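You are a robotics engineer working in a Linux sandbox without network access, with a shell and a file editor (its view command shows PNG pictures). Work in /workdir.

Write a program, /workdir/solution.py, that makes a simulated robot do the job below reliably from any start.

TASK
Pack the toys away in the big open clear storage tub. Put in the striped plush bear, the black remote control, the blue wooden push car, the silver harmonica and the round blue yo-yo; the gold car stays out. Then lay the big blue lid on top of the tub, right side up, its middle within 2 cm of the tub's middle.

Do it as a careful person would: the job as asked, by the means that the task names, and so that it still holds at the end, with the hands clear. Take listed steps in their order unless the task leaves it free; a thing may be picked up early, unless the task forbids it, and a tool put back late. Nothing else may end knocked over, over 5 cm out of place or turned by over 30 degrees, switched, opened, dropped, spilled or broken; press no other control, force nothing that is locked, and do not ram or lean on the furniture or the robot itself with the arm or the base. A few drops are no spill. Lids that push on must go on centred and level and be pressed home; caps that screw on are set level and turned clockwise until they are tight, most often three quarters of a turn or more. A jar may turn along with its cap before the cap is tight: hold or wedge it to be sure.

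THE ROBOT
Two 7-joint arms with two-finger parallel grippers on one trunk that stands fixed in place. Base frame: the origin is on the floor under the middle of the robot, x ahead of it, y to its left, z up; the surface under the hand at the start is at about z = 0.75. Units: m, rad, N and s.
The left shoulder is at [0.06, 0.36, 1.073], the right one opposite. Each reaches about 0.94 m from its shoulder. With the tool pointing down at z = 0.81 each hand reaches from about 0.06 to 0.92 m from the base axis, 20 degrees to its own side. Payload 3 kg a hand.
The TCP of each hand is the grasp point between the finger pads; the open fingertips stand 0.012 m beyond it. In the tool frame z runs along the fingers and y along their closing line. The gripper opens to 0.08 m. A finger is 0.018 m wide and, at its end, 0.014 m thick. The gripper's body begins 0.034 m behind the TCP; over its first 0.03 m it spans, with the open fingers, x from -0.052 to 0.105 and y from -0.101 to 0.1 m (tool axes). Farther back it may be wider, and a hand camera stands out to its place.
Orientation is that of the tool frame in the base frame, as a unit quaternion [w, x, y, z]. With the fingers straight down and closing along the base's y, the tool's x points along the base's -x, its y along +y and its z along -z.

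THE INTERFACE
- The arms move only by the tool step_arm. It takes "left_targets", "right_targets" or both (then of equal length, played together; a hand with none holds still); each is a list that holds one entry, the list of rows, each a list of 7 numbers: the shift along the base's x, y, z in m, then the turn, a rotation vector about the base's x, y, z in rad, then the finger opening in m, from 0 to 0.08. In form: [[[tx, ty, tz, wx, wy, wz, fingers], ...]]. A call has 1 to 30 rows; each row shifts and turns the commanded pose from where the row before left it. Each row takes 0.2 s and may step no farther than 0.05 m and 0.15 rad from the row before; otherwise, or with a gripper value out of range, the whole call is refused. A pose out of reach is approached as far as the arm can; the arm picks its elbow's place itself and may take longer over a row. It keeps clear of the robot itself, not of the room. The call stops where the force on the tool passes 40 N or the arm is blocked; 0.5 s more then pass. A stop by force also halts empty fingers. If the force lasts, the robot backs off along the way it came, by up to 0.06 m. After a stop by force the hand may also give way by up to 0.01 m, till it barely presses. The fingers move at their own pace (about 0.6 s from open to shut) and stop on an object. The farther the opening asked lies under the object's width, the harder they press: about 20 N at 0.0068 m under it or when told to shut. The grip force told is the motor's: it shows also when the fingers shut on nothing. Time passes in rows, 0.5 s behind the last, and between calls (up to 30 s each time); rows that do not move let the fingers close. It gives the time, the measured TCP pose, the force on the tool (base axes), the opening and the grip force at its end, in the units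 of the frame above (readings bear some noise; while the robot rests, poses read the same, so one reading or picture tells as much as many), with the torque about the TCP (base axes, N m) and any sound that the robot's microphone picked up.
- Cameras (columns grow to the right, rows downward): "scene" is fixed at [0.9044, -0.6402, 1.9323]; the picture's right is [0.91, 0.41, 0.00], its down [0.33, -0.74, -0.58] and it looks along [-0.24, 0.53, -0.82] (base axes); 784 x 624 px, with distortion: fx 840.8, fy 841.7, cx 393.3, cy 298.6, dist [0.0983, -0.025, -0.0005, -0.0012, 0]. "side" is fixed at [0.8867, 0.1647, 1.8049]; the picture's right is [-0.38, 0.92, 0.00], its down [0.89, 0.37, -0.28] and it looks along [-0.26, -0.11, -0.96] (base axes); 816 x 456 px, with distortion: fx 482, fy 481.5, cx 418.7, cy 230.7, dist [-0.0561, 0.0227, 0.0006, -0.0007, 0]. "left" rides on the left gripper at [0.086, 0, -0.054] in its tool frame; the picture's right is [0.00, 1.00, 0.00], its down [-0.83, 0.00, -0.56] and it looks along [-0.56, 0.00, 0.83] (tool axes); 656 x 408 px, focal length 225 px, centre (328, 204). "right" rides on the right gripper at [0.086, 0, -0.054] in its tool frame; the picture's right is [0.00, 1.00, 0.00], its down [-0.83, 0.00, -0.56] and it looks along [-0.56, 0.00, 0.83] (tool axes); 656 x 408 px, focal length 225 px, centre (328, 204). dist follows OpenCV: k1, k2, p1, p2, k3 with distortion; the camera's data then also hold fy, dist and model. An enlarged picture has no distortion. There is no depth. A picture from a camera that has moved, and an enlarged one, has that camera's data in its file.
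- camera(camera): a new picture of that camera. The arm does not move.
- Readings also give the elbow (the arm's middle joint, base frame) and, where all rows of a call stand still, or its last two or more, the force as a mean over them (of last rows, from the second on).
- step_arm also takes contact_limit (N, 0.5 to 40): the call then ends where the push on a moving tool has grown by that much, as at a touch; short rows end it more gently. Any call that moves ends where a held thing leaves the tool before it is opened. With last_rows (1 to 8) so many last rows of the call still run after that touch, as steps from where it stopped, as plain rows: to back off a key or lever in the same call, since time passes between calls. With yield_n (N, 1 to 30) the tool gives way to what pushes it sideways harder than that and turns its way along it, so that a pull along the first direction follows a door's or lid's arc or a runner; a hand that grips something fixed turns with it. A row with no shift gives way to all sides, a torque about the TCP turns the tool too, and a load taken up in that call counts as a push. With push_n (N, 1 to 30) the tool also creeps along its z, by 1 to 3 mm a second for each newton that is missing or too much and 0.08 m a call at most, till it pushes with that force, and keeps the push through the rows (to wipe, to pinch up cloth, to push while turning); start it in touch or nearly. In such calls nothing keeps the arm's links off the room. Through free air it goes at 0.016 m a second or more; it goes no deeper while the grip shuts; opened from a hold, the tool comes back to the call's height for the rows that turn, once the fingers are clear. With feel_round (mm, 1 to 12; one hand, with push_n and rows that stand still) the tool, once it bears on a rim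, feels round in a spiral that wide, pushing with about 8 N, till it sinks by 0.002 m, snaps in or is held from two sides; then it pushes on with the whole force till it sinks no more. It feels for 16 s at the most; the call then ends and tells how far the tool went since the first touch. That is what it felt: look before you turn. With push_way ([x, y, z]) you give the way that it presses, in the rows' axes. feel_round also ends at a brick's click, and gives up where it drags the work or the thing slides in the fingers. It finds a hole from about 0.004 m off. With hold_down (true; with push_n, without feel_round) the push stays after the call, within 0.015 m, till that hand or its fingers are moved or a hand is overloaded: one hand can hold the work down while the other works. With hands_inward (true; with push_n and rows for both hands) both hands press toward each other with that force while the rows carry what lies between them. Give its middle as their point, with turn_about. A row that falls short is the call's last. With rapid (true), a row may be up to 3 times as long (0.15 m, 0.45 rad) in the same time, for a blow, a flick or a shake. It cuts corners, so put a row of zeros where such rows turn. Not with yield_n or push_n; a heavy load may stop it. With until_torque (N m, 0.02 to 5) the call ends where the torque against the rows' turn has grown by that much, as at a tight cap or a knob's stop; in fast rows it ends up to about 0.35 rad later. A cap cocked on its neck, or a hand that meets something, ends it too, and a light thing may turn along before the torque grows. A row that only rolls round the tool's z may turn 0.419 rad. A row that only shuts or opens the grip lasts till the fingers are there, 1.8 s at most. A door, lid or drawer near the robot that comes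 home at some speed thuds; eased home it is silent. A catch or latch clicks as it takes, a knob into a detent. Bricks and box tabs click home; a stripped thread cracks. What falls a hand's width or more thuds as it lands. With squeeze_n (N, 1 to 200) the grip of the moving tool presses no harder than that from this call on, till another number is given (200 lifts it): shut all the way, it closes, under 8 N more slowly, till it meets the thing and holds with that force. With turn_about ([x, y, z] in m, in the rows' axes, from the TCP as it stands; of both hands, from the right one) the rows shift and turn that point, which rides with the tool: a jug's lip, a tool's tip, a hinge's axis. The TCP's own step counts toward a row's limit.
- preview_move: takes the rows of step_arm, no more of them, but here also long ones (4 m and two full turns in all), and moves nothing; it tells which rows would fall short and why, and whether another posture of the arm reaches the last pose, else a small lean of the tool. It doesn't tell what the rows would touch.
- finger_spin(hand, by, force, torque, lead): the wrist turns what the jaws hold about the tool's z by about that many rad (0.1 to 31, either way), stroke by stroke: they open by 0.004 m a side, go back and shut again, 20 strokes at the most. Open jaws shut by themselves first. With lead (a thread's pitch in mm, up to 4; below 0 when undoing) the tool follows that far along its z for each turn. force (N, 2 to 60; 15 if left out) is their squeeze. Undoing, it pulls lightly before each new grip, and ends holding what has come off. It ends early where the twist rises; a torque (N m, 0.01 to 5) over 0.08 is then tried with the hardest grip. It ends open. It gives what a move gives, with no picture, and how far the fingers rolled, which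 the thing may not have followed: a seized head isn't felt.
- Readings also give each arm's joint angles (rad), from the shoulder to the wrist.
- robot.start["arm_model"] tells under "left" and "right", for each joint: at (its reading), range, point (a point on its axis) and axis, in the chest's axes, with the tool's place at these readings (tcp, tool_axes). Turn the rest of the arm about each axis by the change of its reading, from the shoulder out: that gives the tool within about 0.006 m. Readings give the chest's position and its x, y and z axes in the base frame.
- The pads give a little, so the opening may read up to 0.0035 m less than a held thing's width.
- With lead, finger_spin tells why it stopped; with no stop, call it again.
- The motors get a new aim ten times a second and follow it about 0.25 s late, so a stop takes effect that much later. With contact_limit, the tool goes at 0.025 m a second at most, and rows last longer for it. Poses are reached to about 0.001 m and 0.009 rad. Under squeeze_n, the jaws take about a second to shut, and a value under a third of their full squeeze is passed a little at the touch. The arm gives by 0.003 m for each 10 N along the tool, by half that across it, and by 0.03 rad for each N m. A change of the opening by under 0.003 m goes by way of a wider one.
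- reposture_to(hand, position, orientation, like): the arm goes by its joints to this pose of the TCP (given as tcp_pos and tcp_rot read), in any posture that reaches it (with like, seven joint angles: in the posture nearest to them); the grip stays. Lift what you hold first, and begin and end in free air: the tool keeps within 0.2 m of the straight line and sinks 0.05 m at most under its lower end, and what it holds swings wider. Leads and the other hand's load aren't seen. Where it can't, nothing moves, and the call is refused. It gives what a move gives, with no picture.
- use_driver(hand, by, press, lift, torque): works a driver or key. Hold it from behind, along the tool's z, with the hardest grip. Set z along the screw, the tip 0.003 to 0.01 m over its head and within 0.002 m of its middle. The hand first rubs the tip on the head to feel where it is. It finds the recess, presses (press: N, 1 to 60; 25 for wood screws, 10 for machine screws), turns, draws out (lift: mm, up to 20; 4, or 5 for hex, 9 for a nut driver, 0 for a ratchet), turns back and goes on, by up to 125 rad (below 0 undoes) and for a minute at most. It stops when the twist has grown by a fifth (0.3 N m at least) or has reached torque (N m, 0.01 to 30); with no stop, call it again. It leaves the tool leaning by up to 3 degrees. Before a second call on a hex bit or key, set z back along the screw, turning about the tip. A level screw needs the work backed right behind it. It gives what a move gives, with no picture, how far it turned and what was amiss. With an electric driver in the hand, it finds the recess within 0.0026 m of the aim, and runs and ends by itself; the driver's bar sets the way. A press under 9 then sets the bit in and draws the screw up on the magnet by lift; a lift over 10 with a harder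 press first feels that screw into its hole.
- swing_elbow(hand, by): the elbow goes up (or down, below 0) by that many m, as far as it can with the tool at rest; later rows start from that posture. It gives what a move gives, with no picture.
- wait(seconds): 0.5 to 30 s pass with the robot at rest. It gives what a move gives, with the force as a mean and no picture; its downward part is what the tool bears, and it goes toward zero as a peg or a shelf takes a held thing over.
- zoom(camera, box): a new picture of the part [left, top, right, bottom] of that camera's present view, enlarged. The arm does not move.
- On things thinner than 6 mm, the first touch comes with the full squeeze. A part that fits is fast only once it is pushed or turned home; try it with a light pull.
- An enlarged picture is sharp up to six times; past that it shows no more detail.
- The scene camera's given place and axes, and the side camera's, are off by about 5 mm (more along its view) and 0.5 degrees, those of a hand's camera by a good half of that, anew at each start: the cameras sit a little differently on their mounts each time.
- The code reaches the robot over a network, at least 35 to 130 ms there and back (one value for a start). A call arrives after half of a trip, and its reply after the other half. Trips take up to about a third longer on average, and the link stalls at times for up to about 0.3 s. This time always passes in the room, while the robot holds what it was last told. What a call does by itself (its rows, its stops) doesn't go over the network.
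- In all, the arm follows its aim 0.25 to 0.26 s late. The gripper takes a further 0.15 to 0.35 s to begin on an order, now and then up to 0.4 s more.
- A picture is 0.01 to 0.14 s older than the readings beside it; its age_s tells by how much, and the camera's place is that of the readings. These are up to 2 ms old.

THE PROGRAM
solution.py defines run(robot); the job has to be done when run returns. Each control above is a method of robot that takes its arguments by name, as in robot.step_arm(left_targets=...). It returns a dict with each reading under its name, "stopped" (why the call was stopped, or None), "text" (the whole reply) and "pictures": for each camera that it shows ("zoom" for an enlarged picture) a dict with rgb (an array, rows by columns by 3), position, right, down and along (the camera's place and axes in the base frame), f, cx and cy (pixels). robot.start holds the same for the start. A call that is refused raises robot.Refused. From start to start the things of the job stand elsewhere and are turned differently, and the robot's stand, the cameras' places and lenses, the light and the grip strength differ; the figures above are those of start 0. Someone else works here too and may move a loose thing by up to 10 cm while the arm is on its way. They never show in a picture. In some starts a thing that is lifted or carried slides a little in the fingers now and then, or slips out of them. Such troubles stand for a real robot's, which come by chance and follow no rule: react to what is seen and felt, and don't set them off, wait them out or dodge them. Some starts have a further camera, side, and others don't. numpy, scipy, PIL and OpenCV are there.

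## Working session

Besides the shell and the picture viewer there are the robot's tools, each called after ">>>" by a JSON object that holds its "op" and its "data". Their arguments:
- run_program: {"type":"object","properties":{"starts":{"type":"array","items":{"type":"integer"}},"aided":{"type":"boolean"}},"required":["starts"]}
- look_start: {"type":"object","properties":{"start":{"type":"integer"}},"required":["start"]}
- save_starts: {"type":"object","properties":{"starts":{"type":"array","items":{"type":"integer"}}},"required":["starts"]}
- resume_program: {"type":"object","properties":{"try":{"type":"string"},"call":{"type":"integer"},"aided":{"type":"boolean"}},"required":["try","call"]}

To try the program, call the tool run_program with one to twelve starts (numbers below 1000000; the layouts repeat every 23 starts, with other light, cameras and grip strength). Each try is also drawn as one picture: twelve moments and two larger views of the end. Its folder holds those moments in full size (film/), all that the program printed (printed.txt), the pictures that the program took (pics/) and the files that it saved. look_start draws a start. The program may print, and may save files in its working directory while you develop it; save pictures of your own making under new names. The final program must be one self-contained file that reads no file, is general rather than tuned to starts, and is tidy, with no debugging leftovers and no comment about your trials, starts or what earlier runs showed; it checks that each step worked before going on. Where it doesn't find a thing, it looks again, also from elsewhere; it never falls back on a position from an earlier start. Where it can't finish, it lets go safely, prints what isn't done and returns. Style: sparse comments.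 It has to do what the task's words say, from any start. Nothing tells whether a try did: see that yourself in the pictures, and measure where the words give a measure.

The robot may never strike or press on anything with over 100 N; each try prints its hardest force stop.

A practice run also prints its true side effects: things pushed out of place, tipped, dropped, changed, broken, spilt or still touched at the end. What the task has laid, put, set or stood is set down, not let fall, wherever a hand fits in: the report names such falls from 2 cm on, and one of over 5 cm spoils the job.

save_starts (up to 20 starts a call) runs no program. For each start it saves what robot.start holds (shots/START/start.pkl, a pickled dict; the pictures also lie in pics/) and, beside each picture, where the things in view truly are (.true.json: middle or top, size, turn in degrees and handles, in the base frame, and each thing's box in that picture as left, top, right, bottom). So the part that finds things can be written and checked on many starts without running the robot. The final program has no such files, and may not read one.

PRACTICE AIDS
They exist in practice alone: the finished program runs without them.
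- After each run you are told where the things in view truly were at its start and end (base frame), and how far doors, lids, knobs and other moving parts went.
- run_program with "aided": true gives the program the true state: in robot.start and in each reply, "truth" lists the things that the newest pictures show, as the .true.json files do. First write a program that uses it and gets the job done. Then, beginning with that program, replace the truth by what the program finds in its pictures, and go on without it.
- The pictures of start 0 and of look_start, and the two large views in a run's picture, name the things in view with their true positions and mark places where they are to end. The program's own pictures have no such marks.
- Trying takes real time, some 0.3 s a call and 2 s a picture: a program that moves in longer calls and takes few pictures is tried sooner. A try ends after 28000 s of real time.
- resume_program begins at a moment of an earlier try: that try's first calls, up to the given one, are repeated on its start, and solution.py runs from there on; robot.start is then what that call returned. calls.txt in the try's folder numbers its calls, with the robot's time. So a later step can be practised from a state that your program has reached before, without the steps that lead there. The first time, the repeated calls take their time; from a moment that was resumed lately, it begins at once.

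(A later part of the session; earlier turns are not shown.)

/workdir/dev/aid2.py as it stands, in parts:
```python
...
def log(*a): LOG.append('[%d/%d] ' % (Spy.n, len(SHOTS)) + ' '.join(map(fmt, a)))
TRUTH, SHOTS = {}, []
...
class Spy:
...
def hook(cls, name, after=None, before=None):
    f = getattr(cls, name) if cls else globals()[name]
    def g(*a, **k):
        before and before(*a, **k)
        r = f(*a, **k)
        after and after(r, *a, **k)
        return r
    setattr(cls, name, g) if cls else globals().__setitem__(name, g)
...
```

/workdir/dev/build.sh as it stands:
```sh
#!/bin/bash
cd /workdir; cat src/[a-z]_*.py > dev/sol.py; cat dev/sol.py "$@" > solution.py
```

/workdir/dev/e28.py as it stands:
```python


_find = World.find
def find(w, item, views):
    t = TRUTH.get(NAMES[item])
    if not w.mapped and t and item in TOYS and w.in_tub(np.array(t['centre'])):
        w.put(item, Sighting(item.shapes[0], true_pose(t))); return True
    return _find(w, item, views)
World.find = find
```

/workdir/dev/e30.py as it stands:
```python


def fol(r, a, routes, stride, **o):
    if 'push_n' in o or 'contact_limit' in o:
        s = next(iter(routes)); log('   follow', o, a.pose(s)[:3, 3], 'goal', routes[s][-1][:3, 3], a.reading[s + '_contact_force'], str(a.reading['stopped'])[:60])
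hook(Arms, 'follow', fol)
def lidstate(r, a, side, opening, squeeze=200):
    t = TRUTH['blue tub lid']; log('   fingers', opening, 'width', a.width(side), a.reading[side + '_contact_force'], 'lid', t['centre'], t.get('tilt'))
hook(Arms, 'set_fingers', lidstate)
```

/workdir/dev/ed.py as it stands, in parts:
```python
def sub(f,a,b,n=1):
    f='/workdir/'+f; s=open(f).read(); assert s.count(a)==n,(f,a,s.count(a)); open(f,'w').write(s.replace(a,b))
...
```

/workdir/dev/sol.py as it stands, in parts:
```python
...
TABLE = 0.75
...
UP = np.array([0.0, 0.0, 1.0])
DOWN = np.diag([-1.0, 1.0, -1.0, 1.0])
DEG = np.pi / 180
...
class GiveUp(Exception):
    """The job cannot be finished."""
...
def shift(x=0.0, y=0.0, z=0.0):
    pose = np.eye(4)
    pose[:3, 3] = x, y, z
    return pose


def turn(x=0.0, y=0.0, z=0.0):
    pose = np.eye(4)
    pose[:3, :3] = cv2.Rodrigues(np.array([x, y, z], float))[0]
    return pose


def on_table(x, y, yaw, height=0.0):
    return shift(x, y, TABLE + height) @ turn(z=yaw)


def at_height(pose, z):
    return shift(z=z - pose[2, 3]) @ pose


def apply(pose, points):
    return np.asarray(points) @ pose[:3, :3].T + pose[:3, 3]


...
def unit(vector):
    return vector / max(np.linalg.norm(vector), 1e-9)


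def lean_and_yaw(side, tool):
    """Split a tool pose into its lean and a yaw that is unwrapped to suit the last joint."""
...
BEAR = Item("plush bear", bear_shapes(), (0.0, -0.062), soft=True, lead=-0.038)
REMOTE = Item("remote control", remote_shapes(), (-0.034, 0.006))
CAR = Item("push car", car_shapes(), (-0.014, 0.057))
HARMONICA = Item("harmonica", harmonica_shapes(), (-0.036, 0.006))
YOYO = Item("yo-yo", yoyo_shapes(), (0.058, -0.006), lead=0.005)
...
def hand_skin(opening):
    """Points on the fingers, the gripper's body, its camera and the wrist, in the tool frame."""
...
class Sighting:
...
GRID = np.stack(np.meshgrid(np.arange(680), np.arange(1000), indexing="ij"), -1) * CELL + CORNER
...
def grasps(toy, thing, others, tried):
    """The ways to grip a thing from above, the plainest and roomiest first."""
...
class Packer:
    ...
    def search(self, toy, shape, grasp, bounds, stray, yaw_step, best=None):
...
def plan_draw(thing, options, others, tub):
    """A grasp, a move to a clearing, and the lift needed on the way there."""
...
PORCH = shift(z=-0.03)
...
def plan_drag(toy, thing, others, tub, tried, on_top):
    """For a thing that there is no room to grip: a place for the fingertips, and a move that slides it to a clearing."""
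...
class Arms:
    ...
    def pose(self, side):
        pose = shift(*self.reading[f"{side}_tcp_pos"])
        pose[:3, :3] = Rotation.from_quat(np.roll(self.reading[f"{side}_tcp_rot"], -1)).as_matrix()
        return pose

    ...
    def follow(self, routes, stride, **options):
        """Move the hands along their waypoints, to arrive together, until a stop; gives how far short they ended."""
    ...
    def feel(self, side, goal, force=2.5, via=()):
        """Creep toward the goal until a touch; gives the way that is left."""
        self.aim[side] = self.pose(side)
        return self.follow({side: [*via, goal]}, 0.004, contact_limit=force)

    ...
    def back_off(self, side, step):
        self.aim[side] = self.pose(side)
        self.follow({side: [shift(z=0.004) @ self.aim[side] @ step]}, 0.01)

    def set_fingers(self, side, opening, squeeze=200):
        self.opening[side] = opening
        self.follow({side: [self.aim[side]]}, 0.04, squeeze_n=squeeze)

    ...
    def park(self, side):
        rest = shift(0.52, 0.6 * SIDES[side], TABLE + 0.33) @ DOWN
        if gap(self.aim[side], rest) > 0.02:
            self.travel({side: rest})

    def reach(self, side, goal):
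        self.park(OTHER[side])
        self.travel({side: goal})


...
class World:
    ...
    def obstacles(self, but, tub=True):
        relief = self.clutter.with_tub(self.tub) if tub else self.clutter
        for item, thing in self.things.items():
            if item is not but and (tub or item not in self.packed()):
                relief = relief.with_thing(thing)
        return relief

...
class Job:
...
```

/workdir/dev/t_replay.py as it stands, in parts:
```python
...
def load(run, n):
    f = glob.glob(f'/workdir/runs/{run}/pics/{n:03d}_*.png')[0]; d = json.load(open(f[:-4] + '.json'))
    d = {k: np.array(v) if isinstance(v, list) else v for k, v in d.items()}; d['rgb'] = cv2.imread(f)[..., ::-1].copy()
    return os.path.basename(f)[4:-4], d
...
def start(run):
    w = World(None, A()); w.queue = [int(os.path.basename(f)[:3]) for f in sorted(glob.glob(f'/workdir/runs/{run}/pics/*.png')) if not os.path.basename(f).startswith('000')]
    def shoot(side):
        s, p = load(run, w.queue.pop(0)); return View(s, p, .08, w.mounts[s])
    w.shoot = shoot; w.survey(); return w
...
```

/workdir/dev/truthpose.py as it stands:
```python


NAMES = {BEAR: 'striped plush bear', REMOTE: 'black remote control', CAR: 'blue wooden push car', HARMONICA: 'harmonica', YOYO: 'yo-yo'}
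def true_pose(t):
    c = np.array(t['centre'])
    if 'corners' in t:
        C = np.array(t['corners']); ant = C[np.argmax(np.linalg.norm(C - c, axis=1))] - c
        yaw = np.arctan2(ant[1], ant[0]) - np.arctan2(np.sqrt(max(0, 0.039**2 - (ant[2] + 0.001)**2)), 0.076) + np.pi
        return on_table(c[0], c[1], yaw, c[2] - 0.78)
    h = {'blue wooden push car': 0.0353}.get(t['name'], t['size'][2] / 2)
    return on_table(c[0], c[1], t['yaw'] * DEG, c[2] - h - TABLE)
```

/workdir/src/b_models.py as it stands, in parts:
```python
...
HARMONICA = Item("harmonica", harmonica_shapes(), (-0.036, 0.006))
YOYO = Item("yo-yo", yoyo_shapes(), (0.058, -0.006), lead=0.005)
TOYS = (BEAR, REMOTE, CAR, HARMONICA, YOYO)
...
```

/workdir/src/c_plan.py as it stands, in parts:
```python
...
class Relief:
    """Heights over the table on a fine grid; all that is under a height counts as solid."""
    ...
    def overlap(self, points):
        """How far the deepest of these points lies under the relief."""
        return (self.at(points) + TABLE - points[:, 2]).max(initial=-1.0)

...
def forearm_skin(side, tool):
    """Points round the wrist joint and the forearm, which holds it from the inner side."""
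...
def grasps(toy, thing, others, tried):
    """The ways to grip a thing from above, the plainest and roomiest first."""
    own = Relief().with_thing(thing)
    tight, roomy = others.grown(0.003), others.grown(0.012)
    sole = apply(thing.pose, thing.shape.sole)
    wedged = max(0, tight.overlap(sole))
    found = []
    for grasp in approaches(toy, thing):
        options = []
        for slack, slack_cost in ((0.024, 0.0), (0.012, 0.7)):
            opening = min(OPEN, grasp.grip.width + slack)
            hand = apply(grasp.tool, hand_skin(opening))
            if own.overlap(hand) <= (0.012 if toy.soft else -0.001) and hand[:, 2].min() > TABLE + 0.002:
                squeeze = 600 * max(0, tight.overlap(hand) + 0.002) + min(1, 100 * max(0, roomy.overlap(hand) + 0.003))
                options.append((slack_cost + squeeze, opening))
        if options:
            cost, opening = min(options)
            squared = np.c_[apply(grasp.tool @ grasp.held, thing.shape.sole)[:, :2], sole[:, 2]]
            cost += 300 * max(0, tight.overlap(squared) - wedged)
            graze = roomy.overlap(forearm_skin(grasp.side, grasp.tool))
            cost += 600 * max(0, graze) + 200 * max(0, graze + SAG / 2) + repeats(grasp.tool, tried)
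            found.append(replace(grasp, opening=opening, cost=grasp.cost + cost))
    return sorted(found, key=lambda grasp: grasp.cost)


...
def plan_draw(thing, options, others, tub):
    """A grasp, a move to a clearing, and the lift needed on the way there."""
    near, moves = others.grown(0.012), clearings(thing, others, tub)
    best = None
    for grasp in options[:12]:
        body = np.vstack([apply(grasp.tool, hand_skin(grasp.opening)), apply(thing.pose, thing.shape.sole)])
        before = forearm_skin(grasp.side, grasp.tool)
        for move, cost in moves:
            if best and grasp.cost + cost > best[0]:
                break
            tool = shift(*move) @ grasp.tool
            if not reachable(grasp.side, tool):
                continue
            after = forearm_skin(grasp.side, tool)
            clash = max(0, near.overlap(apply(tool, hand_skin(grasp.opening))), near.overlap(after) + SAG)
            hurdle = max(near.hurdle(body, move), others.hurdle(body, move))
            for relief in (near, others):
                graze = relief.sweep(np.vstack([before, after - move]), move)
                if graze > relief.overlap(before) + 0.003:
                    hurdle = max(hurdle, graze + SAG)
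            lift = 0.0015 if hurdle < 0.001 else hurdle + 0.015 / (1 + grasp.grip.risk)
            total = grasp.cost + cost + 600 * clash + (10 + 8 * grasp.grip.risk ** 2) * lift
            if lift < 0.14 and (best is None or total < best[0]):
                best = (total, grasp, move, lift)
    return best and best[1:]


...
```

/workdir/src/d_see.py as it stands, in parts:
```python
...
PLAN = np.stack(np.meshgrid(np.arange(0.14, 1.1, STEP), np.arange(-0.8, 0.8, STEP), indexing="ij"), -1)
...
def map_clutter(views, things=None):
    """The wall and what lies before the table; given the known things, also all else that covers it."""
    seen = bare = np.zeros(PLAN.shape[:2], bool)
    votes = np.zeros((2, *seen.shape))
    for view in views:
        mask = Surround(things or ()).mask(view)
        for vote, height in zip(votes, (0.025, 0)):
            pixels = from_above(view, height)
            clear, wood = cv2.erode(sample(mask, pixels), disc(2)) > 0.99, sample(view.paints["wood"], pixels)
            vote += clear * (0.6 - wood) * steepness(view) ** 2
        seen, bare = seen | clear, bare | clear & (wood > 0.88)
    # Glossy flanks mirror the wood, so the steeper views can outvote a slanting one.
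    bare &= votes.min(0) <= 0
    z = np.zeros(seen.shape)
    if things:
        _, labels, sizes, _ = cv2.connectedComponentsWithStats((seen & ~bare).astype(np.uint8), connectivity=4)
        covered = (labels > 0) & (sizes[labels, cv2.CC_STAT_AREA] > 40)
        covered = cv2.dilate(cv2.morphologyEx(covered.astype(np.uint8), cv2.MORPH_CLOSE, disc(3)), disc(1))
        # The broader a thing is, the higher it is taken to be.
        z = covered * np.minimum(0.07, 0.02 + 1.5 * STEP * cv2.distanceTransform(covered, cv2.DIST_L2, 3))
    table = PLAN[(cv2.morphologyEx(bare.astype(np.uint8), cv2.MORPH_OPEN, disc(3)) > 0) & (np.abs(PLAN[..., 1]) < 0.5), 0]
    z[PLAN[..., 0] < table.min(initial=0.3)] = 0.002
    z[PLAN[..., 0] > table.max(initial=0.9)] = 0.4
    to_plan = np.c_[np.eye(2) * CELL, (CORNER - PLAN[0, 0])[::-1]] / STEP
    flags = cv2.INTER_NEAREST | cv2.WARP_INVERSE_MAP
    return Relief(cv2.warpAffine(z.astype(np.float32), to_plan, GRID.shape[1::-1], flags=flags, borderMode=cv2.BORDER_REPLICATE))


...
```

```bash
cd /workdir; cat > dev/e32.py <<'E'


def _run(robot):
    job = Job(robot); arms = job.arms; side = 'right'
    def where():
        robot.camera(camera=side); t = TRUTH[NAMES[YOYO]]; return np.array(t['centre']), t.get('tilt')
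    arms.park('left')
    arms.reach(side, shift(0.7, -0.22, TABLE + 0.25) @ DOWN)
    home = where()[0] * (1, 1, 0) + (-0.02, -0.02, 0)
    for pitch, d, push, op in ((15, .014, 4, 0), (30, .014, 4, 0), (42, .014, 4, 0), (50, .014, 8, 0), (0, .014, 8, 0), (50, .008, 4, .03), (0, .008, 4, .03), (50, .004, 4, .04), (0, .008, 4, .04), (50, .004, 4, .048), (0, .004, 4, .048), (50, 0, 4, .046)):
        p, tilt = where()
        if tilt > 10: break
        arms.set_fingers(side, op, 10)
        move = np.array([-0.04 if p[0] > home[0] else 0.04, 0, 0])
        spot = p - d * unit(move)
        tool = on_table(*spot[:2], np.pi if pitch else 0, 0.036) @ turn(y=pitch * DEG) @ DOWN @ shift(0.009 * np.sign(pitch), 0, -0.012)
        arms.follow({side: [shift(z=0.1) @ tool, shift(z=0.015) @ tool]}, 0.03)
        left = arms.feel(side, shift(z=-0.015) @ tool, 2)
        a = arms.pose(side)[:3, 3]
        arms.follow({side: [shift(*move) @ arms.aim[side]]}, 0.004, push_n=push, push_way=[0, 0, -1])
        f = arms.reading[side + '_contact_force']; b = arms.pose(side)[:3, 3]; q, t1 = where()
        arms.back_off(side, PORCH); arms.follow({side: [shift(z=0.08) @ arms.aim[side]]}, 0.03); r, t2 = where()
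        log('TEST', pitch, d, push, op, 'left', left, 'hand', b - a, 'force', f, 'yoyo', q - p, t1, 'after', r - p, t2)
    arms.set_fingers(side, 0.0, 10)
    tool = on_table(0.92, -0.36, np.pi, 0.25) @ turn(y=65 * DEG) @ DOWN
    arms.follow({side: [at_height(arms.aim[side], 1.0), tool]}, 0.03)
    arms.feel(side, shift(0.08) @ tool, 2)
    log('TEST wall', apply(arms.pose(side), hand_skin(0.0))[:, 0].max(), arms.reading['stopped'], arms.reading[side + '_contact_force'])
    arms.back_off(side, PORCH)
E
dev/build.sh dev/truthpose.py dev/aid2.py dev/e32.py
```

```text
(no output)
```

>>> {"op": "resume_program", "data": {"try": "088_start436", "call": 166, "aided": true}}

```text
start 436: the program ran to its end; ended at 685 s after 126 calls; force stops 0; side effects: clear case was pushed out of place; picture: runs/091_start436/film.png
truly, at the start (base frame, m): striped plush bear middle [0.543, -0.238, 0.78]; clear storage tub middle [0.482, 0.014, 0.804], turned -86.0 degrees; blue wooden push car middle [0.639, 0.301, 0.785], turned 84.0 degrees; black remote control middle [0.703, -0.382, 0.765], turned -25.0 degrees; yo-yo middle [0.918, -0.113, 0.768], turned 62.0 degrees; harmonica middle [0.772, -0.024, 0.76], turned -100.0 degrees; blue tub lid middle [0.317, -0.29, 0.757], turned -90.0 degrees; battery middle [0.56, 0.285, 0.761], turned 3.0 degrees; rear push car wheels middle [0.635, 0.263, 0.766], turned to 0.0 degrees (shut 0.0, open 360.0); battery middle [0.56, 0.32, 0.761], turned 0.0 degrees; orange forward key middle [0.667, -0.383, 0.767], slid to -0.0 (shut 0.0, open 0.002); white battery tray middle [0.56, 0.32, 0.757], turned -90.0 degrees; battery middle [0.56, 0.355, 0.761], turned -3.0 degrees; front push car wheels middle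 [0.643, 0.339, 0.766], turned to 0.0 degrees (shut 0.0, open 360.0); left car door middle [0.667, -0.497, 0.779], turned to 0.0 degrees (shut 0.0, open 60.0); black reverse key middle [0.696, -0.394, 0.766], slid to -0.0 (shut 0.0, open 0.002)
truly, at the end (base frame, m): striped plush bear middle [0.492, -0.053, 0.786]; clear storage tub middle [0.482, 0.014, 0.804], turned -86.0 degrees; blue wooden push car middle [0.47, 0.065, 0.789], turned -176.0 degrees; black remote control middle [0.446, 0.016, 0.769], turned 4.0 degrees; yo-yo middle [0.744, -0.217, 0.768], turned 46.0 degrees; harmonica middle [0.444, 0.009, 0.795], turned 4.0 degrees; blue tub lid middle [0.317, -0.29, 0.757], turned -90.0 degrees; clear pencil case lid middle [0.944, -0.288, 0.774], turned to 140.3 degrees (shut 0.0, open 110.0); clear pencil case middle [0.872, -0.287, 0.772], turned -90.0 degrees; blue pencil case lid middle [0.923, -0.497, 0.776], turned to -0.0 degrees (shut 0.0, open 110.0); blue pencil case middle [0.924, -0.497, 0.759], turned -90.0 degrees; sponge middle [0.55, 0.495, 0.766]; plastic cup middle [0.675, 0.52, 0.8], turned -90.0 degrees; left front wheel middle [0.714, -0.494, 0.765], turned to 0.0 degrees (shut 0.0, open 360.0); surface spray bottle trigger middle [0.844, 0.52, 0.93], turned to -0.0 degrees (shut 0.0, open 20.0); battery middle [0.895, -0.638, 0.761], turned -90.0 degrees
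truly, parts that move: rear push car wheels turns from 0 (shut) to 360 (open) degrees: 0 at the start, 0 to 2.4 on the way, 2.4 at the end; orange forward key slides from 0 (shut) to 2 (open) mm: -0 at the start, -0 to -0 on the way, -0 at the end; front push car wheels turns from 0 (shut) to 360 (open) degrees: 0 at the start, -3.4 to 0 on the way, -3.4 at the end; left car door turns from 0 (shut) to 60 (open) degrees: 0 at the start, 0 to 0 on the way, 0 at the end; black reverse key slides from 0 (shut) to 2 (open) mm: -0 at the start, -0 to -0 on the way, -0 at the end; rear axle turns from 0 (shut) to 360 (open) degrees: -0 at the start, -0 to -0 on the way, -0 at the end; right car door turns from 0 (shut) to 60 (open) degrees: 0 at the start, 0 to 0 on the way, 0 at the end; surface spray bottle trigger turns from 0 (shut) to 20 (open) degrees: -0 at the start, -0 to -0 on the way, -0 at the end
```

```bash
cd /workdir; grep "TEST\|STOP\|HALT" runs/091_start436/log.txt | tr -s ' '
```

```text
[15/0] TEST 15 0.014 4 0 left 0.015 hand [-0.04 0.001 0. ] force [1.4, -0.1, 3.1] yoyo [-0.039 0.001 0. ] 0 after [-0.04 0.001 0. ] 0
[24/0] TEST 30 0.014 4 0 left 0.015 hand [ 0.039 -0. -0. ] force [-1.3, 0.3, 3.2] yoyo [0.039 0. 0. ] 0 after [0.039 0. 0. ] 0
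[33/0] TEST 42 0.014 4 0 left 0.015 hand [-0.04 -0.001 -0. ] force [0.7, 0.1, 5.1] yoyo [-0.039 -0.001 0. ] 0 after [-0.04 -0.001 0. ] 0
[42/0] TEST 50 0.014 8 0 left 0.015 hand [0.04 0.001 0. ] force [-3.2, -2.3, 8.4] yoyo [0.03 0.001 0. ] 0 after [0.03 0.001 0. ] 0
[52/0] TEST 0 0.014 8 0 left 0.015 hand [-0.037 0.001 0. ] force [1.3, -1.4, 9.8] yoyo [-0.038 0.002 0. ] 0 after [-0.041 0.002 0. ] 0
[62/0] TEST 50 0.008 4 0.030 left 0.015 hand [ 0.04 0. -0.011] force [0.3, 0.3, -0.8] yoyo [0. 0. 0.] 0 after [0. 0. 0.] 0
[72/0] TEST 0 0.008 4 0.030 left 0.016 hand [ 0.04 0. -0. ] force [-1.3, 0.2, 3.6] yoyo [0.038 0.001 0. ] 0 after [0.038 0.001 0. ] 0
[82/0] TEST 50 0.004 4 0.040 left 0.015 hand [-0.04 -0. -0.016] force [0.6, 0.2, -0.3] yoyo [ 0. -0.001 0. ] 0 after [ 0. -0.001 0. ] 0
[92/0] TEST 0 0.008 4 0.040 left 0.016 hand [-0.039 0. -0. ] force [0.0, 0.6, 2.2] yoyo [-0.02 0.001 0. ] 0 after [-0.02 0.001 0. ] 0
[102/0] TEST 50 0.004 4 0.048 left 0.011 hand [ 0.04 -0. -0. ] force [-0.7, -0.5, 4.8] yoyo [0.036 0. 0. ] 0 after [0.033 0. 0. ] 0
[112/0] TEST 0 0.004 4 0.048 left 0.012 hand [-0.041 -0. -0.012] force [-0.2, 0.5, -0.1] yoyo [-0.003 0. 0. ] 0 after [-0.003 0. 0. ] 0
[122/0] TEST 50 0 4 0.046 left 0.013 hand [-0.04 0. -0.019] force [-0.3, 0.0, 0.8] yoyo [0. 0. 0.] 0 after [0. 0. 0.] 0
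[125/0] TEST wall 0.976 stopped in row 15 (right hand): the force on the tool changed by as much as was asked; the commanded pose now lies on the row's line, as far along as the tool got [0.0, -0.5, -0.8]
```

```bash
cd /workdir; grep -H "DRAG" runs/*/log.txt | python3 -c "
import sys,re,math
for l in sys.stdin:
    m=re.search(r'lean \[\s*(\S+)\s+(\S+?)\s*\]',l)
    if m and math.hypot(float(m[1]),float(m[2]))>47: print(re.sub(' +',' ',l.strip())[5:150])
"; python3 - <<'E'
import json,glob
for s in (22,0,23,1,24):
    seen={}
    for f in glob.glob(f'/workdir/shots/{s}/pics/*.true.json'):
        d=json.load(open(f)); d=d if isinstance(d,list) else d.get('things',d)
        for t in d:
            if 'clear pencil' in t['name'] or 'yo-yo' in t['name'] or t['name']=='sponge': seen[t['name']]={k:v for k,v in t.items() if k not in('box','name')}
    for k,v in seen.items(): print(s,k,str(v)[:260])
E
```

```text
065_start20/log.txt:[250/60] DRAG harmonica left cost 8.250 x 0.000 at [0.381 0.409 0.785] lean [-52. -2.] [ 0.043 -0.117 -0. ]
089_start436/log.txt:[29/14] DRAG True yo-yo right cost 8.014 x 0.000 at [ 0.917 -0.112 0.8 ] lean [-16. -50.] [-0.041 -0.006 0. ]
22 yo-yo {'centre': [0.918, -0.113, 0.768], 'size': [0.055, 0.055, 0.036], 'yaw': 62.0, 'tilt': 0, 'foot_top_z': [0.75, 0.786]}
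0 yo-yo {'centre': [0.771, 0.215, 0.768], 'size': [0.055, 0.055, 0.036], 'yaw': -81.0, 'tilt': 0, 'foot_top_z': [0.75, 0.786]}
23 yo-yo {'centre': [0.771, 0.215, 0.768], 'size': [0.055, 0.055, 0.036], 'yaw': -81.0, 'tilt': 0, 'foot_top_z': [0.75, 0.786]}
1 yo-yo {'centre': [0.902, 0.171, 0.768], 'size': [0.055, 0.055, 0.036], 'yaw': -148.0, 'tilt': 0, 'foot_top_z': [0.75, 0.786]}
24 yo-yo {'centre': [0.902, 0.171, 0.768], 'size': [0.055, 0.055, 0.036], 'yaw': -148.0, 'tilt': 0, 'foot_top_z': [0.75, 0.786]}
```

```bash
cd /workdir/dev; ./build.sh; cat > t_case.py <<'E'
from t_replay import *
obs = {'lidtop': [('089_start436',196,407,105),('089_start436',191,402,180),('088_start436',161,326,210),('088_start436',163,246,213)],
 'hinge': [('089_start436',196,414,219),('089_start436',191,407,251),('088_start436',161,330,172),('088_start436',163,249,172)],
 'front': [('089_start436',196,473,329),('089_start436',191,447,330),('088_start436',161,341,124),('088_start436',163,255,126)]}
for k, o in obs.items():
    A_=np.zeros((3,3)); b=np.zeros(3); R=[]
    for run,n,u,v in o:
        s,p=load(run,n); d=unit(p['along']+p['right']*(u-p['cx'])/p['f']+p['down']*(v-p['cy'])/p['f']); M=np.eye(3)-np.outer(d,d); A_+=M; b+=M@p['position']; R.append((M,p['position']))
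    x=np.linalg.solve(A_,b); print(k,x,[round(float(np.linalg.norm(M@(x-c))),4) for M,c in R])
E
python3 t_case.py; cd ../runs; ls -d *_start{22,45,68,91,114,137,252,321,344,367,390,413,436} 2>/dev/null | tr '\n' ' '; for d in *_start{22,45,68,91,114,137,252}; do [ -f $d/log.txt ] && { echo == $d; grep -A6 "TAKE yo-yo" $d/log.txt | grep "TAKE\|DRAW\|HALT" | tr -s ' ' | cut -c1-140; }; done
```

```text
lidtop [ 0.944 -0.173  0.82 ] [0.0041, 0.0076, 0.0057, 0.0069]
hinge [ 0.902 -0.178  0.775] [0.0014, 0.0017, 0.0011, 0.0017]
front [ 0.835 -0.183  0.765] [0.0055, 0.0046, 0.0028, 0.0077]
016_start22 016_start45 020_start137 021_start22 023_start252 030_start22 031_start22 034_start22 035_start137 035_start22 036_start137 039_start321 046_start344 068_start367 070_start390 073_start390 082_start413 088_start436 089_start436 090_start436 091_start436 == 016_start22
[144/40] TAKE yo-yo right cost 20.722 grip (0.006 0.000 2) lean [ -0. -47.]
[152/42] DRAW [-0.159 -0.056 0. ] 0.039
[174/46] TAKE yo-yo right cost 0.000 grip (0.000 0.000 0) lean [ 0. -0.]
== 021_start22
== 030_start22
== 031_start22
== 034_start22
[108/34] TAKE yo-yo right cost 16.791 grip (0.013 0.000 3.600) lean [-12. -44.]
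[121/36] DRAW [-0.159 -0.097 0. ] 0.054
[140/40] TAKE yo-yo right cost 0.500 grip (0.000 0.000 0) lean [-4. 7.]
== 035_start22
[198/52] TAKE yo-yo right cost 20.054 grip (0.006 0.000 2) lean [ -8. -46.]
[206/54] DRAW [-0.159 -0.097 0. ] 0.056
[229/58] TAKE yo-yo right cost 0.000 grip (0.000 0.000 0) lean [ 0. -0.]
== 016_start45
[145/41] TAKE yo-yo right cost 20.784 grip (0.006 0.000 2) lean [ 1. -47.]
[155/43] DRAW [-0.15 -0.056 0. ] 0.039
[177/47] TAKE yo-yo right cost 1.000 grip (0.000 0.000 0) lean [-16. -4.]
== 020_start137
[186/52] TAKE yo-yo right cost 20.054 grip (0.006 0.000 2) lean [ -8. -46.]
[196/54] DRAW [-0.16 -0.097 0. ] 0.056
[215/58] TAKE yo-yo right cost 0.000 grip (0.000 0.000 0) lean [ 0. -0.]
== 035_start137
[129/40] TAKE yo-yo right cost 19.506 grip (0.006 0.000 2) lean [ 10. -41.]
[139/42] DRAW [-0.16 -0.097 0. ] 0.056
[156/46] TAKE yo-yo right cost 1.000 grip (0.000 0.000 0) lean [-3. 16.]
== 036_start137
[116/34] TAKE yo-yo right cost 18.769 grip (0.010 0.000 2.600) lean [ -7. -42.]
[131/36] DRAW [-0.16 -0.097 0. ] 0.055
[154/40] TAKE yo-yo right cost 0.000 grip (0.000 0.000 0) lean [ 0. -0.]
```

```bash
cd /workdir/dev; cat > t_22.py <<'E'
from t_replay import *
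import pickle
from scipy.spatial import cKDTree
prof = [(x, .025) for x in np.arange(.835, .90, .002)] + [(.835, z) for z in np.arange(0, .025, .002)]
for off in np.arange(0, .0101, .002):
    prof += [(.903 + s * np.cos(.75) - off * np.sin(.75), .022 + s * np.sin(.75) + off * np.cos(.75)) for s in np.arange(0, .068, .002)]
pts = [(x, y, TABLE + z) for x, z in prof for y in np.arange(-.182, -.39, -.002)] + [(x, -.182, TABLE + z) for x in np.arange(.835, .9, .002) for z in np.arange(0, .025, .002)]
tree = cKDTree(pts)
def clear(g, move=None, lift=0):
    hand = apply(g.tool, hand_skin(g.opening)); c = min(tree.query(hand + dz * UP)[0].min() for dz in np.arange(0, .06, .004))
    if move is None: return '%.0f' % (1000 * c)
    return '%.0f/%.0f wall %.0f' % (1000 * c, 1000 * min(tree.query(hand + lift * UP + f * move)[0].min() for f in np.linspace(0, 1, 20)), 976 - 1000 * hand[:, 0].max())
def desc(g): return 'c%.1f x%.4f op%.3f lean%s yaw%.0f' % (g.cost, g.grip.x, g.opening, (lean_and_yaw(g.side, g.tool)[0][:2] / DEG).round(), lean_and_yaw(g.side, g.tool)[1] / DEG)
runs = '039_start321 046_start344 068_start367 073_start390 082_start413 088_start436'.split()
for run in runs[int(sys.argv[1])::2]:
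    try: w = start(run)
    except Exception as e: print(run, 'skip', repr(e)); continue
    for t in (BEAR, REMOTE, CAR, HARMONICA): w.things.pop(t)
    t0 = w.things[YOYO]; o = w.obstacles(YOYO)
    print(run, t0.pose[:2, 3], 'wall', GRID[(w.clutter.z > .3)][:, 0].min())
    for t in (t0, Sighting(t0.shape, on_table(.918, -.113, 1.)), Sighting(t0.shape, on_table(.93, -.118, .3))):
        G = grasps(YOYO, t, o, []); d = plan_draw(t, G, o, w.tub); r = plan_drag(YOYO, t, o, w.tub, [], True)
        print('   best', desc(G[0]), clear(G[0]), '| draw', d and desc(d[0]), d and clear(*d), '| drag', r and desc(r[0]), flush=True)
E
nproc; (python3 t_22.py 0 > /tmp/o0 & python3 t_22.py 1 > /tmp/o1; wait); cat /tmp/o0 /tmp/o1
```

```text
2
039_start321 [ 0.919 -0.113] wall 0.9500000000000001
   best c16.5 x0.0145 op0.079 lean[-14. -44.] yaw151 6 | draw c16.8 x0.0130 op0.079 lean[-12. -44.] yaw165 13/35 wall 36 | drag c9.0 x0.0000 op0.000 lean[-14. -50.] yaw-15
   best c10.9 x0.0145 op0.079 lean[-16. -44.] yaw171 17 | draw c16.9 x0.0100 op0.079 lean[-12. -45.] yaw154 2/34 wall 33 | drag c12.4 x0.0000 op0.000 lean[-11. -51.] yaw167
   best c169.0 x0.0100 op0.079 lean[  6. -46.] yaw187 1 | draw c169.0 x0.0100 op0.079 lean[  6. -46.] yaw187 1/13 wall 24 | drag c221.9 x0.0000 op0.000 lean[ 31. -41.] yaw37
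068_start367 [ 0.921 -0.114] wall 0.9540000000000001
   best c14.4 x0.0145 op0.079 lean[-15. -44.] yaw172 16 | draw c20.1 x0.0060 op0.079 lean[ -7. -46.] yaw182 12/25 wall 30 | drag c15.7 x0.0000 op0.000 lean[-10. -51.] yaw169
   best c10.9 x0.0145 op0.079 lean[-16. -44.] yaw171 17 | draw c19.4 x0.0000 op0.079 lean[  8. -46.] yaw201 3/23 wall 28 | drag c8.1 x0.0080 op0.000 lean[ -9. -41.] yaw167
   best c23.0 x0.0130 op0.079 lean[ -0. -47.] yaw191 2 | draw c23.0 x0.0130 op0.079 lean[ -0. -47.] yaw191 2/14 wall 28 | drag c26.9 x0.0000 op0.000 lean[ 15. -50.] yaw17
082_start413 [ 0.92  -0.114] wall 0.9500000000000001
   best c15.7 x0.0145 op0.079 lean[-14. -44.] yaw151 5 | draw c16.8 x0.0130 op0.079 lean[-12. -44.] yaw165 13/33 wall 35 | drag c12.4 x0.0000 op0.000 lean[-14. -50.] yaw165
   best c10.9 x0.0145 op0.079 lean[-16. -44.] yaw171 17 | draw c16.9 x0.0100 op0.079 lean[-12. -45.] yaw154 2/34 wall 33 | drag c12.4 x0.0000 op0.000 lean[-11. -51.] yaw167
   best c169.0 x0.0100 op0.079 lean[  6. -46.] yaw187 1 | draw c169.0 x0.0100 op0.079 lean[  6. -46.] yaw187 1/13 wall 24 | drag c221.9 x0.0000 op0.000 lean[ 31. -41.] yaw37
046_start344 [ 0.92  -0.113] wall 0.9500000000000001
   best c14.4 x0.0145 op0.079 lean[-15. -44.] yaw172 16 | draw c20.7 x0.0060 op0.079 lean[  1. -47.] yaw192 7/22 wall 32 | drag c15.7 x0.0000 op0.000 lean[-10. -51.] yaw169
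   best c10.9 x0.0145 op0.079 lean[-16. -44.] yaw171 17 | draw c10.9 x0.0145 op0.079 lean[-16. -44.] yaw171 17/40 wall 36 | drag c12.4 x0.0000 op0.000 lean[-11. -51.] yaw167
   best c169.0 x0.0100 op0.079 lean[  6. -46.] yaw187 1 | draw c169.0 x0.0100 op0.079 lean[  6. -46.] yaw187 1/13 wall 24 | drag c221.9 x0.0000 op0.000 lean[ 31. -41.] yaw37
073_start390 [ 0.92  -0.113] wall 0.9500000000000001
   best c13.2 x0.0160 op0.079 lean[-15. -43.] yaw161 13 | draw c16.2 x0.0130 op0.079 lean[-14. -44.] yaw174 16/35 wall 34 | drag c14.9 x0.0000 op0.000 lean[  0. -42.] yaw1
   best c10.9 x0.0145 op0.079 lean[-16. -44.] yaw171 17 | draw c10.9 x0.0145 op0.079 lean[-16. -44.] yaw171 17/40 wall 36 | drag c12.4 x0.0000 op0.000 lean[-11. -51.] yaw167
   best c169.0 x0.0100 op0.079 lean[  6. -46.] yaw187 1 | draw c169.0 x0.0100 op0.079 lean[  6. -46.] yaw187 1/13 wall 24 | drag c221.9 x0.0000 op0.000 lean[ 31. -41.] yaw37
088_start436 [ 0.921 -0.114] wall 0.9500000000000001
   best c14.5 x0.0160 op0.079 lean[-14. -44.] yaw162 13 | draw c20.7 x0.0060 op0.079 lean[  4. -46.] yaw195 5/19 wall 31 | drag c8.7 x0.0000 op0.000 lean[-16. -49.] yaw-18
   best c10.9 x0.0145 op0.079 lean[-16. -44.] yaw171 17 | draw c16.9 x0.0100 op0.079 lean[-12. -45.] yaw154 2/34 wall 33 | drag c12.4 x0.0000 op0.000 lean[-11. -51.] yaw167
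   best c169.0 x0.0100 op0.079 lean[  6. -46.] yaw187 1 | draw c169.0 x0.0100 op0.079 lean[  6. -46.] yaw187 1/13 wall 24 | drag c222.6 x0.0000 op0.000 lean[ 31. -41.] yaw37
```

```bash
cd /workdir; sed -n 113,145p src/d_see.py; grep -n "clutter" src/d_see.py; cat dev/ed.py; grep -A8 "DRAG harmonica" runs/065_start20/log.txt | tr -s ' ' | cut -c1-140
```

```text
def sample(image, pixels):
    return cv2.remap(image, np.clip(pixels, -9, 9999).astype(np.float32), None, cv2.INTER_LINEAR)


@dataclass
class Surround:
    """What may hide a thing or be taken for it."""
    things: tuple = ()
    clutter: Relief = None

    def mask(self, view, target=None):
        """The pixels free of the fingers, the tub, the clutter and the things nearer than the target point."""
        clear = view.clear.copy()
        eye = view.pose[:3, 3]
        for thing in self.things:
            points = apply(thing.pose, thing.shape.hull)
            points = points[view.depth(points) > 0.01]
            nearer = target is None or np.linalg.norm(thing.middle - eye) < np.linalg.norm(target - eye)
            if len(points) > 2 and (nearer or thing.shape in (TUB, LID_SHAPE)):
                fill_hull(clear, view.project(points), 0)
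        for height in (0.001, 0.025) if self.clutter else ():
            clear[self.clutter.at(view.ground(height)) > height] = 0
        return clear


# ---------------------------------------------------------------- finding the tub

STEP = 0.004
PLAN = np.stack(np.meshgrid(np.arange(0.14, 1.1, STEP), np.arange(-0.8, 0.8, STEP), indexing="ij"), -1)
TUB_RINGS = np.array([squircle(half, z, 72) for half, z in ((0.1202, 0.1075), (0.0951, 0.0013), (0.0636, 0.0023))])


def from_above(view, height):
121:    clutter: Relief = None
124:        """The pixels free of the fingers, the tub, the clutter and the things nearer than the target point."""
133:        for height in (0.001, 0.025) if self.clutter else ():
134:            clear[self.clutter.at(view.ground(height)) > height] = 0
485:def map_clutter(views, things=None):
513:def weed_clutter(clutter, view):
514:    """The clutter without those patches where this view shows nothing but bare table."""
515:    labels = cv2.connectedComponents((clutter.z > 0.01).astype(np.uint8))[1]
519:    return Relief(clutter.z * ((labels == 0) | (covered[labels] > 0.02)))
def sub(f,a,b,n=1):
    f='/workdir/'+f; s=open(f).read(); assert s.count(a)==n,(f,a,s.count(a)); open(f,'w').write(s.replace(a,b))
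def between(f,a,b,new):
    f='/workdir/'+f; s=open(f).read(); i=s.index(a); j=s.index(b,i+1) if b else len(s); open(f,'w').write(s[:i]+new+s[j:])
[250/60] DRAG harmonica left cost 8.250 x 0.000 at [0.381 0.409 0.785] lean [-52. -2.] [ 0.043 -0.117 -0. ]
[256/60] feel left 0.015
[261/60] TESTED harmonica
[265/62] find harm e[0 0 0] y-0 t0/0 s0.87
[269/64] inspect tub e[0 1] y0 bear e[-1 4 1] y2 t8/None s0.54 cont e[0 1 4] y-1 t2/0 s0.55 car e[ 0 0 -1] y-1 t1/0 s0.82
[269/64] TAKE harmonica left cost 6.000 grip (-0.034 0.000 2) lean [ 0. -0.]
[271/65] recheck harm e[1 0 0] y1 t0/0 s0.84 drift 0.002
[274/66] recheck harm e[5 6 0] y7 t0/0 s0.47 drift 0.013
[275/66] width 0.028
```

```bash
cd /workdir/dev; python3 - <<'E'
from ed import *
sub('src/d_see.py', '''    z[PLAN[..., 0] > table.max(initial=0.9)] = 0.4
''', '''    # The wall stands a finger's breadth behind the table.
    for setback, height in ((0, 0.03), (0.014, 0.4)):
        z = np.maximum(z, height * (PLAN[..., 0] > table.max(initial=0.9) + setback))
''')
sub('src/c_plan.py', '''    found = []
    for x, yaw, pitch in product(places, np.arange(0, 360, 10) * DEG, (0, 15, -15, 30, -30, 42, -42, 52, -52)):
''', '''    # Upright or leaning far, the fingertips bear on plastic and skid, which shoots a round thing away.
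    pitches = (15, -15, 30, -30, 42, -42) + (() if shape.round else (0, 52, -52))
    found = []
    for x, yaw, pitch in product(places, np.arange(0, 360, 10) * DEG, pitches):
''')
sub('src/c_plan.py', '''        before = forearm_skin(grasp.side, grasp.tool)
''', '''        before = forearm_skin(grasp.side, grasp.tool)
        # A round thing is gripped anew, and deeper, before it is lifted.
        risk = min(grasp.grip.risk, 2) if thing.shape.round else grasp.grip.risk
''')
sub('src/c_plan.py', '(10 + 8 * grasp.grip.risk ** 2)', '(10 + 8 * risk ** 2)')
sub('src/c_plan.py', '''    sole = apply(thing.pose, thing.shape.sole)
    wedged =''', '''    # The clutter's heights are guesses; only its lowest part is sure to be there.
    solid = Relief(np.minimum(tight.z, 0.032))
    sole = apply(thing.pose, thing.shape.sole)
    wedged =''')
sub('src/c_plan.py', '''                options.append((slack_cost + squeeze, opening))''', '''                options.append((slack_cost + squeeze + 600 * max(0, solid.overlap(hand) + 0.002), opening))''')
E
./build.sh; python3 - <<'E'
import re
s=open('/workdir/dev/t_22.py').read()
s=s.replace("    return '%.0f/%.0f wall %.0f' % (1000 * c,","    short = np.r_[.75 * (g.tool - g.tool @ g.held)[:2, 3], 0]\n    return '%.0f/%.0f/%.0f wall %.0f' % (1000 * c, 1000 * tree.query(hand + short)[0].min(),")
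open('/workdir/dev/t_22.py','w').write(s)
E
(python3 t_22.py 0 > /tmp/o0 & python3 t_22.py 1 > /tmp/o1; wait); cat /tmp/o0 /tmp/o1 | sed 's/ op0.079//g; s/ op0.000//g'
```

```text
039_start321 [ 0.919 -0.113] wall 0.962
   best c16.7 x0.0145 lean[-11. -40.] yaw165 16 | draw c16.7 x0.0145 lean[-11. -40.] yaw165 16/16/35 wall 31 | drag c13.1 x0.0000 lean[ 17. -38.] yaw25
   best c10.9 x0.0145 lean[-16. -44.] yaw171 17 | draw c10.9 x0.0145 lean[-16. -44.] yaw171 17/23/40 wall 36 | drag c7.7 x0.0080 lean[ -9. -41.] yaw167
   best c21.8 x0.0130 op0.067 lean[ -1. -43.] yaw190 8 | draw c21.8 x0.0130 op0.067 lean[ -1. -43.] yaw190 8/12/19 wall 21 | drag c14.0 x0.0140 lean[ 19. -37.] yaw207
068_start367 [ 0.921 -0.114] wall 0.966
   best c14.4 x0.0145 lean[-15. -44.] yaw172 16 | draw c14.4 x0.0145 lean[-15. -44.] yaw172 16/21/36 wall 34 | drag c13.1 x0.0000 lean[ 14. -40.] yaw19
   best c10.9 x0.0145 lean[-16. -44.] yaw171 17 | draw c10.9 x0.0145 lean[-16. -44.] yaw171 17/23/40 wall 36 | drag c7.7 x0.0080 lean[ -9. -41.] yaw167
   best c25.9 x0.0160 op0.067 lean[ -8. -46.] yaw181 15 | draw c26.2 x0.0130 op0.067 lean[ -1. -43.] yaw190 8/12/19 wall 21 | drag c14.0 x0.0140 lean[ 19. -37.] yaw207
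082_start413 [ 0.92  -0.114] wall 0.962
   best c16.3 x0.0145 lean[-14. -44.] yaw151 5 | draw c16.3 x0.0145 lean[-14. -44.] yaw151 5/13/34 wall 33 | drag c13.1 x0.0000 lean[ 18. -38.] yaw25
   best c10.9 x0.0145 lean[-16. -44.] yaw171 17 | draw c10.9 x0.0145 lean[-16. -44.] yaw171 17/23/40 wall 36 | drag c7.7 x0.0080 lean[ -9. -41.] yaw167
   best c21.1 x0.0130 op0.067 lean[ -1. -43.] yaw190 8 | draw c21.1 x0.0130 op0.067 lean[ -1. -43.] yaw190 8/12/19 wall 21 | drag c14.0 x0.0140 lean[ 19. -37.] yaw207
046_start344 [ 0.92  -0.113] wall 0.962
   best c14.4 x0.0145 lean[-15. -44.] yaw172 16 | draw c14.4 x0.0145 lean[-15. -44.] yaw172 16/21/38 wall 35 | drag c15.5 x0.0080 lean[ 20. -37.] yaw209
   best c10.9 x0.0145 lean[-16. -44.] yaw171 17 | draw c10.9 x0.0145 lean[-16. -44.] yaw171 17/23/40 wall 36 | drag c7.7 x0.0080 lean[ -9. -41.] yaw167
   best c25.9 x0.0160 op0.067 lean[ -8. -46.] yaw181 15 | draw c26.2 x0.0130 op0.067 lean[ -1. -43.] yaw190 8/12/19 wall 21 | drag c162.7 x0.0080 lean[ 12. -40.] yaw197
073_start390 [ 0.92  -0.113] wall 0.962
   best c13.4 x0.0160 lean[-15. -43.] yaw161 13 | draw c13.4 x0.0160 lean[-15. -43.] yaw161 13/17/38 wall 38 | drag c13.1 x0.0000 lean[ 15. -39.] yaw21
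   best c10.9 x0.0145 lean[-16. -44.] yaw171 17 | draw c10.9 x0.0145 lean[-16. -44.] yaw171 17/23/40 wall 36 | drag c7.7 x0.0080 lean[ -9. -41.] yaw167
   best c25.9 x0.0160 op0.067 lean[ -8. -46.] yaw181 15 | draw c26.2 x0.0130 op0.067 lean[ -1. -43.] yaw190 8/12/19 wall 21 | drag c162.7 x0.0080 lean[ 12. -40.] yaw197
088_start436 [ 0.921 -0.114] wall 0.962
   best c14.5 x0.0160 lean[-14. -44.] yaw162 13 | draw c14.5 x0.0160 lean[-14. -44.] yaw162 13/15/37 wall 37 | drag c13.1 x0.0000 lean[ 16. -39.] yaw22
   best c10.9 x0.0145 lean[-16. -44.] yaw171 17 | draw c10.9 x0.0145 lean[-16. -44.] yaw171 17/23/40 wall 36 | drag c7.7 x0.0080 lean[ -9. -41.] yaw167
   best c21.1 x0.0130 op0.067 lean[ -1. -43.] yaw190 8 | draw c21.1 x0.0130 op0.067 lean[ -1. -43.] yaw190 8/12/23 wall 21 | drag c162.7 x0.0080 lean[ 12. -40.] yaw197
```

```bash
cd /workdir; python3 - <<'E'
import glob,re
for f in sorted(glob.glob('runs/*/log.txt')):
    L=open(f).read().splitlines()
    for i,l in enumerate(L):
        m=re.search(r'TAKE yo-yo \w+ cost (\S+) grip \((\S+)',l)
        if m and float(m[2])>0.0125:
            out=[]
            for k in L[i+1:i+14]:
                if 'TAKE' in k or 'inspect' in k: break
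                if re.search('HALT|width|moved|feel',k): out.append(re.sub(' +',' ',k.split('] ',1)[1].strip())[:48])
            print(f[5:-8],m[2],' | '.join(out))
E
```

```text
013_start84 0.016 HALT the yo-yo is not gripped | t 378 yo-yo moved [-0.001 -0.003 -0.003] tilt 0
013_start84 0.016 feel left 0.003 | width 0.052 | feel left 0.004
013_start85 0.016 feel left 0.035 | HALT the fingers do not get round the yo-yo
013_start85 0.016 width 0.051 | t 302 yo-yo moved [ 0.007 -0.008 0. ] tilt 0 | HALT stopped in row 4 (left hand): the held thin | t 303 yo-yo moved [ 0.006 -0.003 0. ] tilt 0
016_start62 0.016 width 0.053 | t 327 clear storage tub moved [-0.011 0.008 0. ]
016_start85 0.016 width 0.052 | t 287 clear storage tub moved [-0.006 0.005 0. ]
020_start131 0.016 width 0.052
020_start154 0.013 t 475 striped plush bear moved [-0.002 0.007 0.  | t 475 clear storage tub moved [-0.003 0.006 0. ] | t 475 black remote control moved [-0.002 0.005 0 | t 475 harmonica moved [-0.002 0.005 0. ] tilt 2 | width 0.053 | t 484 yo-yo moved [-0.125 -0.182 0. ] tilt 0 | HALT stopped in row 3 (left hand): the held thin
024_start269 0.016 width 0.053
034_start154 0.015 width 0.051 | t 288 clear storage tub moved [-0.009 0.011 0. ] | feel left 0.007 | t 304 yo-yo moved [ 0.003 -0.002 -0.005] tilt 0
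034_start22 0.013 width 0.053
034_start269 0.016 width 0.052 | t 316 clear storage tub moved [-0.007 0.008 0. ]
035_start154 0.016 feel left 0.003 | width 0.049
035_start246 0.015 feel left 0.003 | width 0.053 | t 333 clear storage tub moved [-0.008 0.011 0. ]
036_start131 0.013 width 0.053 | t 291 clear storage tub moved [-0.006 0.014 0. ] | t 300 yo-yo moved [ 0. -0.027 0. ] tilt 0 | HALT stopped in row 11 (left hand): the held thi
036_start131 0.013 width 0.053 | feel left 0.004
044_start154 0.015 width 0.052
044_start315 0.013 t 323 blue wooden push car moved [ 0.005 -0.001  | t 323 harmonica moved [ 0.006 -0.001 0. ] tilt 0 | feel left 0.019 | HALT the fingers do not get round the yo-yo
044_start315 0.015 width 0.052 | t 377 clear storage tub moved [-0.005 0.005 0. ] | feel left 0.004
```

```bash
cd /workdir; sed -i 's/lead=0.005)/lead=0.002)/' src/b_models.py; cat > dev/e33.py <<'E'


_room = Job.make_room
Job.make_room = lambda j, toy, limit: _room(j, toy, limit if j.drags[toy] else 20)
def stop(*a): raise GiveUp('test')
hook(Job, 'cover', None, stop)
E
dev/build.sh dev/truthpose.py dev/aid2.py dev/e28.py dev/e30.py dev/e33.py
```

```text
(no output)
```

>>> {"op": "resume_program", "data": {"try": "088_start436", "call": 117, "aided": true}}

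```text
start 436: the program ran to its end; ended at 468 s after 73 calls; force stops 0; side effects: none; picture: runs/092_start436/film.png
truly, at the start (base frame, m): striped plush bear middle [0.543, -0.238, 0.78]; clear storage tub middle [0.482, 0.014, 0.804], turned -86.0 degrees; blue wooden push car middle [0.639, 0.301, 0.785], turned 84.0 degrees; black remote control middle [0.703, -0.382, 0.765], turned -25.0 degrees; yo-yo middle [0.918, -0.113, 0.768], turned 62.0 degrees; harmonica middle [0.772, -0.024, 0.76], turned -100.0 degrees; blue tub lid middle [0.317, -0.29, 0.757], turned -90.0 degrees; battery middle [0.56, 0.285, 0.761], turned 3.0 degrees; rear push car wheels middle [0.635, 0.263, 0.766], turned to 0.0 degrees (shut 0.0, open 360.0); battery middle [0.56, 0.32, 0.761], turned 0.0 degrees; orange forward key middle [0.667, -0.383, 0.767], slid to -0.0 (shut 0.0, open 0.002); white battery tray middle [0.56, 0.32, 0.757], turned -90.0 degrees; battery middle [0.56, 0.355, 0.761], turned -3.0 degrees; front push car wheels middle [0.643, 0.339, 0.766], turned to 0.0 degrees (shut 0.0, open 360.0); left car door middle [0.667, -0.497, 0.779], turned to 0.0 degrees (shut 0.0, open 60.0); black reverse key middle [0.696, -0.394, 0.766], slid to -0.0 (shut 0.0, open 0.002)
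truly, at the end (base frame, m): striped plush bear middle [0.492, -0.053, 0.786]; clear storage tub middle [0.482, 0.014, 0.804], turned -86.0 degrees; blue wooden push car middle [0.47, 0.065, 0.789], turned -176.0 degrees; black remote control middle [0.446, 0.016, 0.769], turned 4.0 degrees; yo-yo middle [0.541, 0.01, 0.772], turned 73.0 degrees; harmonica middle [0.444, 0.009, 0.795], turned 4.0 degrees; blue tub lid middle [0.317, -0.29, 0.757], turned -90.0 degrees; sponge middle [0.55, 0.495, 0.766]; plastic cup middle [0.675, 0.52, 0.8], turned -90.0 degrees; rear axle middle [0.61, -0.532, 0.765], turned to -0.0 degrees (shut 0.0, open 360.0); right car door middle [0.668, -0.564, 0.779], turned to 0.0 degrees (shut 0.0, open 60.0); gold toy car middle [0.662, -0.531, 0.781], turned -89.0 degrees; left car door middle [0.667, -0.497, 0.779], turned to 0.0 degrees (shut 0.0, open 60.0); small steel screwdriver middle [0.638, -0.635, 0.754], turned -149.0 degrees; surface spray bottle trigger middle [0.844, 0.52, 0.93], turned to -0.0 degrees (shut 0.0, open 20.0); left front wheel middle [0.714, -0.494, 0.765], turned to 0.0 degrees (shut 0.0, open 360.0)
truly, parts that move: rear push car wheels turns from 0 (shut) to 360 (open) degrees: 0 at the start, 0 to 2.4 on the way, 2.4 at the end; orange forward key slides from 0 (shut) to 2 (open) mm: -0 at the start, -0 to -0 on the way, -0 at the end; front push car wheels turns from 0 (shut) to 360 (open) degrees: 0 at the start, -3.5 to 0 on the way, -3.5 at the end; left car door turns from 0 (shut) to 60 (open) degrees: 0 at the start, 0 to 0 on the way, 0 at the end; black reverse key slides from 0 (shut) to 2 (open) mm: -0 at the start, -0 to -0 on the way, -0 at the end; rear axle turns from 0 (shut) to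 360 (open) degrees: -0 at the start, -0 to -0 on the way, -0 at the end; right car door turns from 0 (shut) to 60 (open) degrees: 0 at the start, 0 to 0 on the way, 0 at the end; kitchen scale tare button slides from 0 (shut) to 2 (open) mm: -0 at the start, -0 to -0 on the way, -0 at the end
Stopped, because test. Not in place: lid
```

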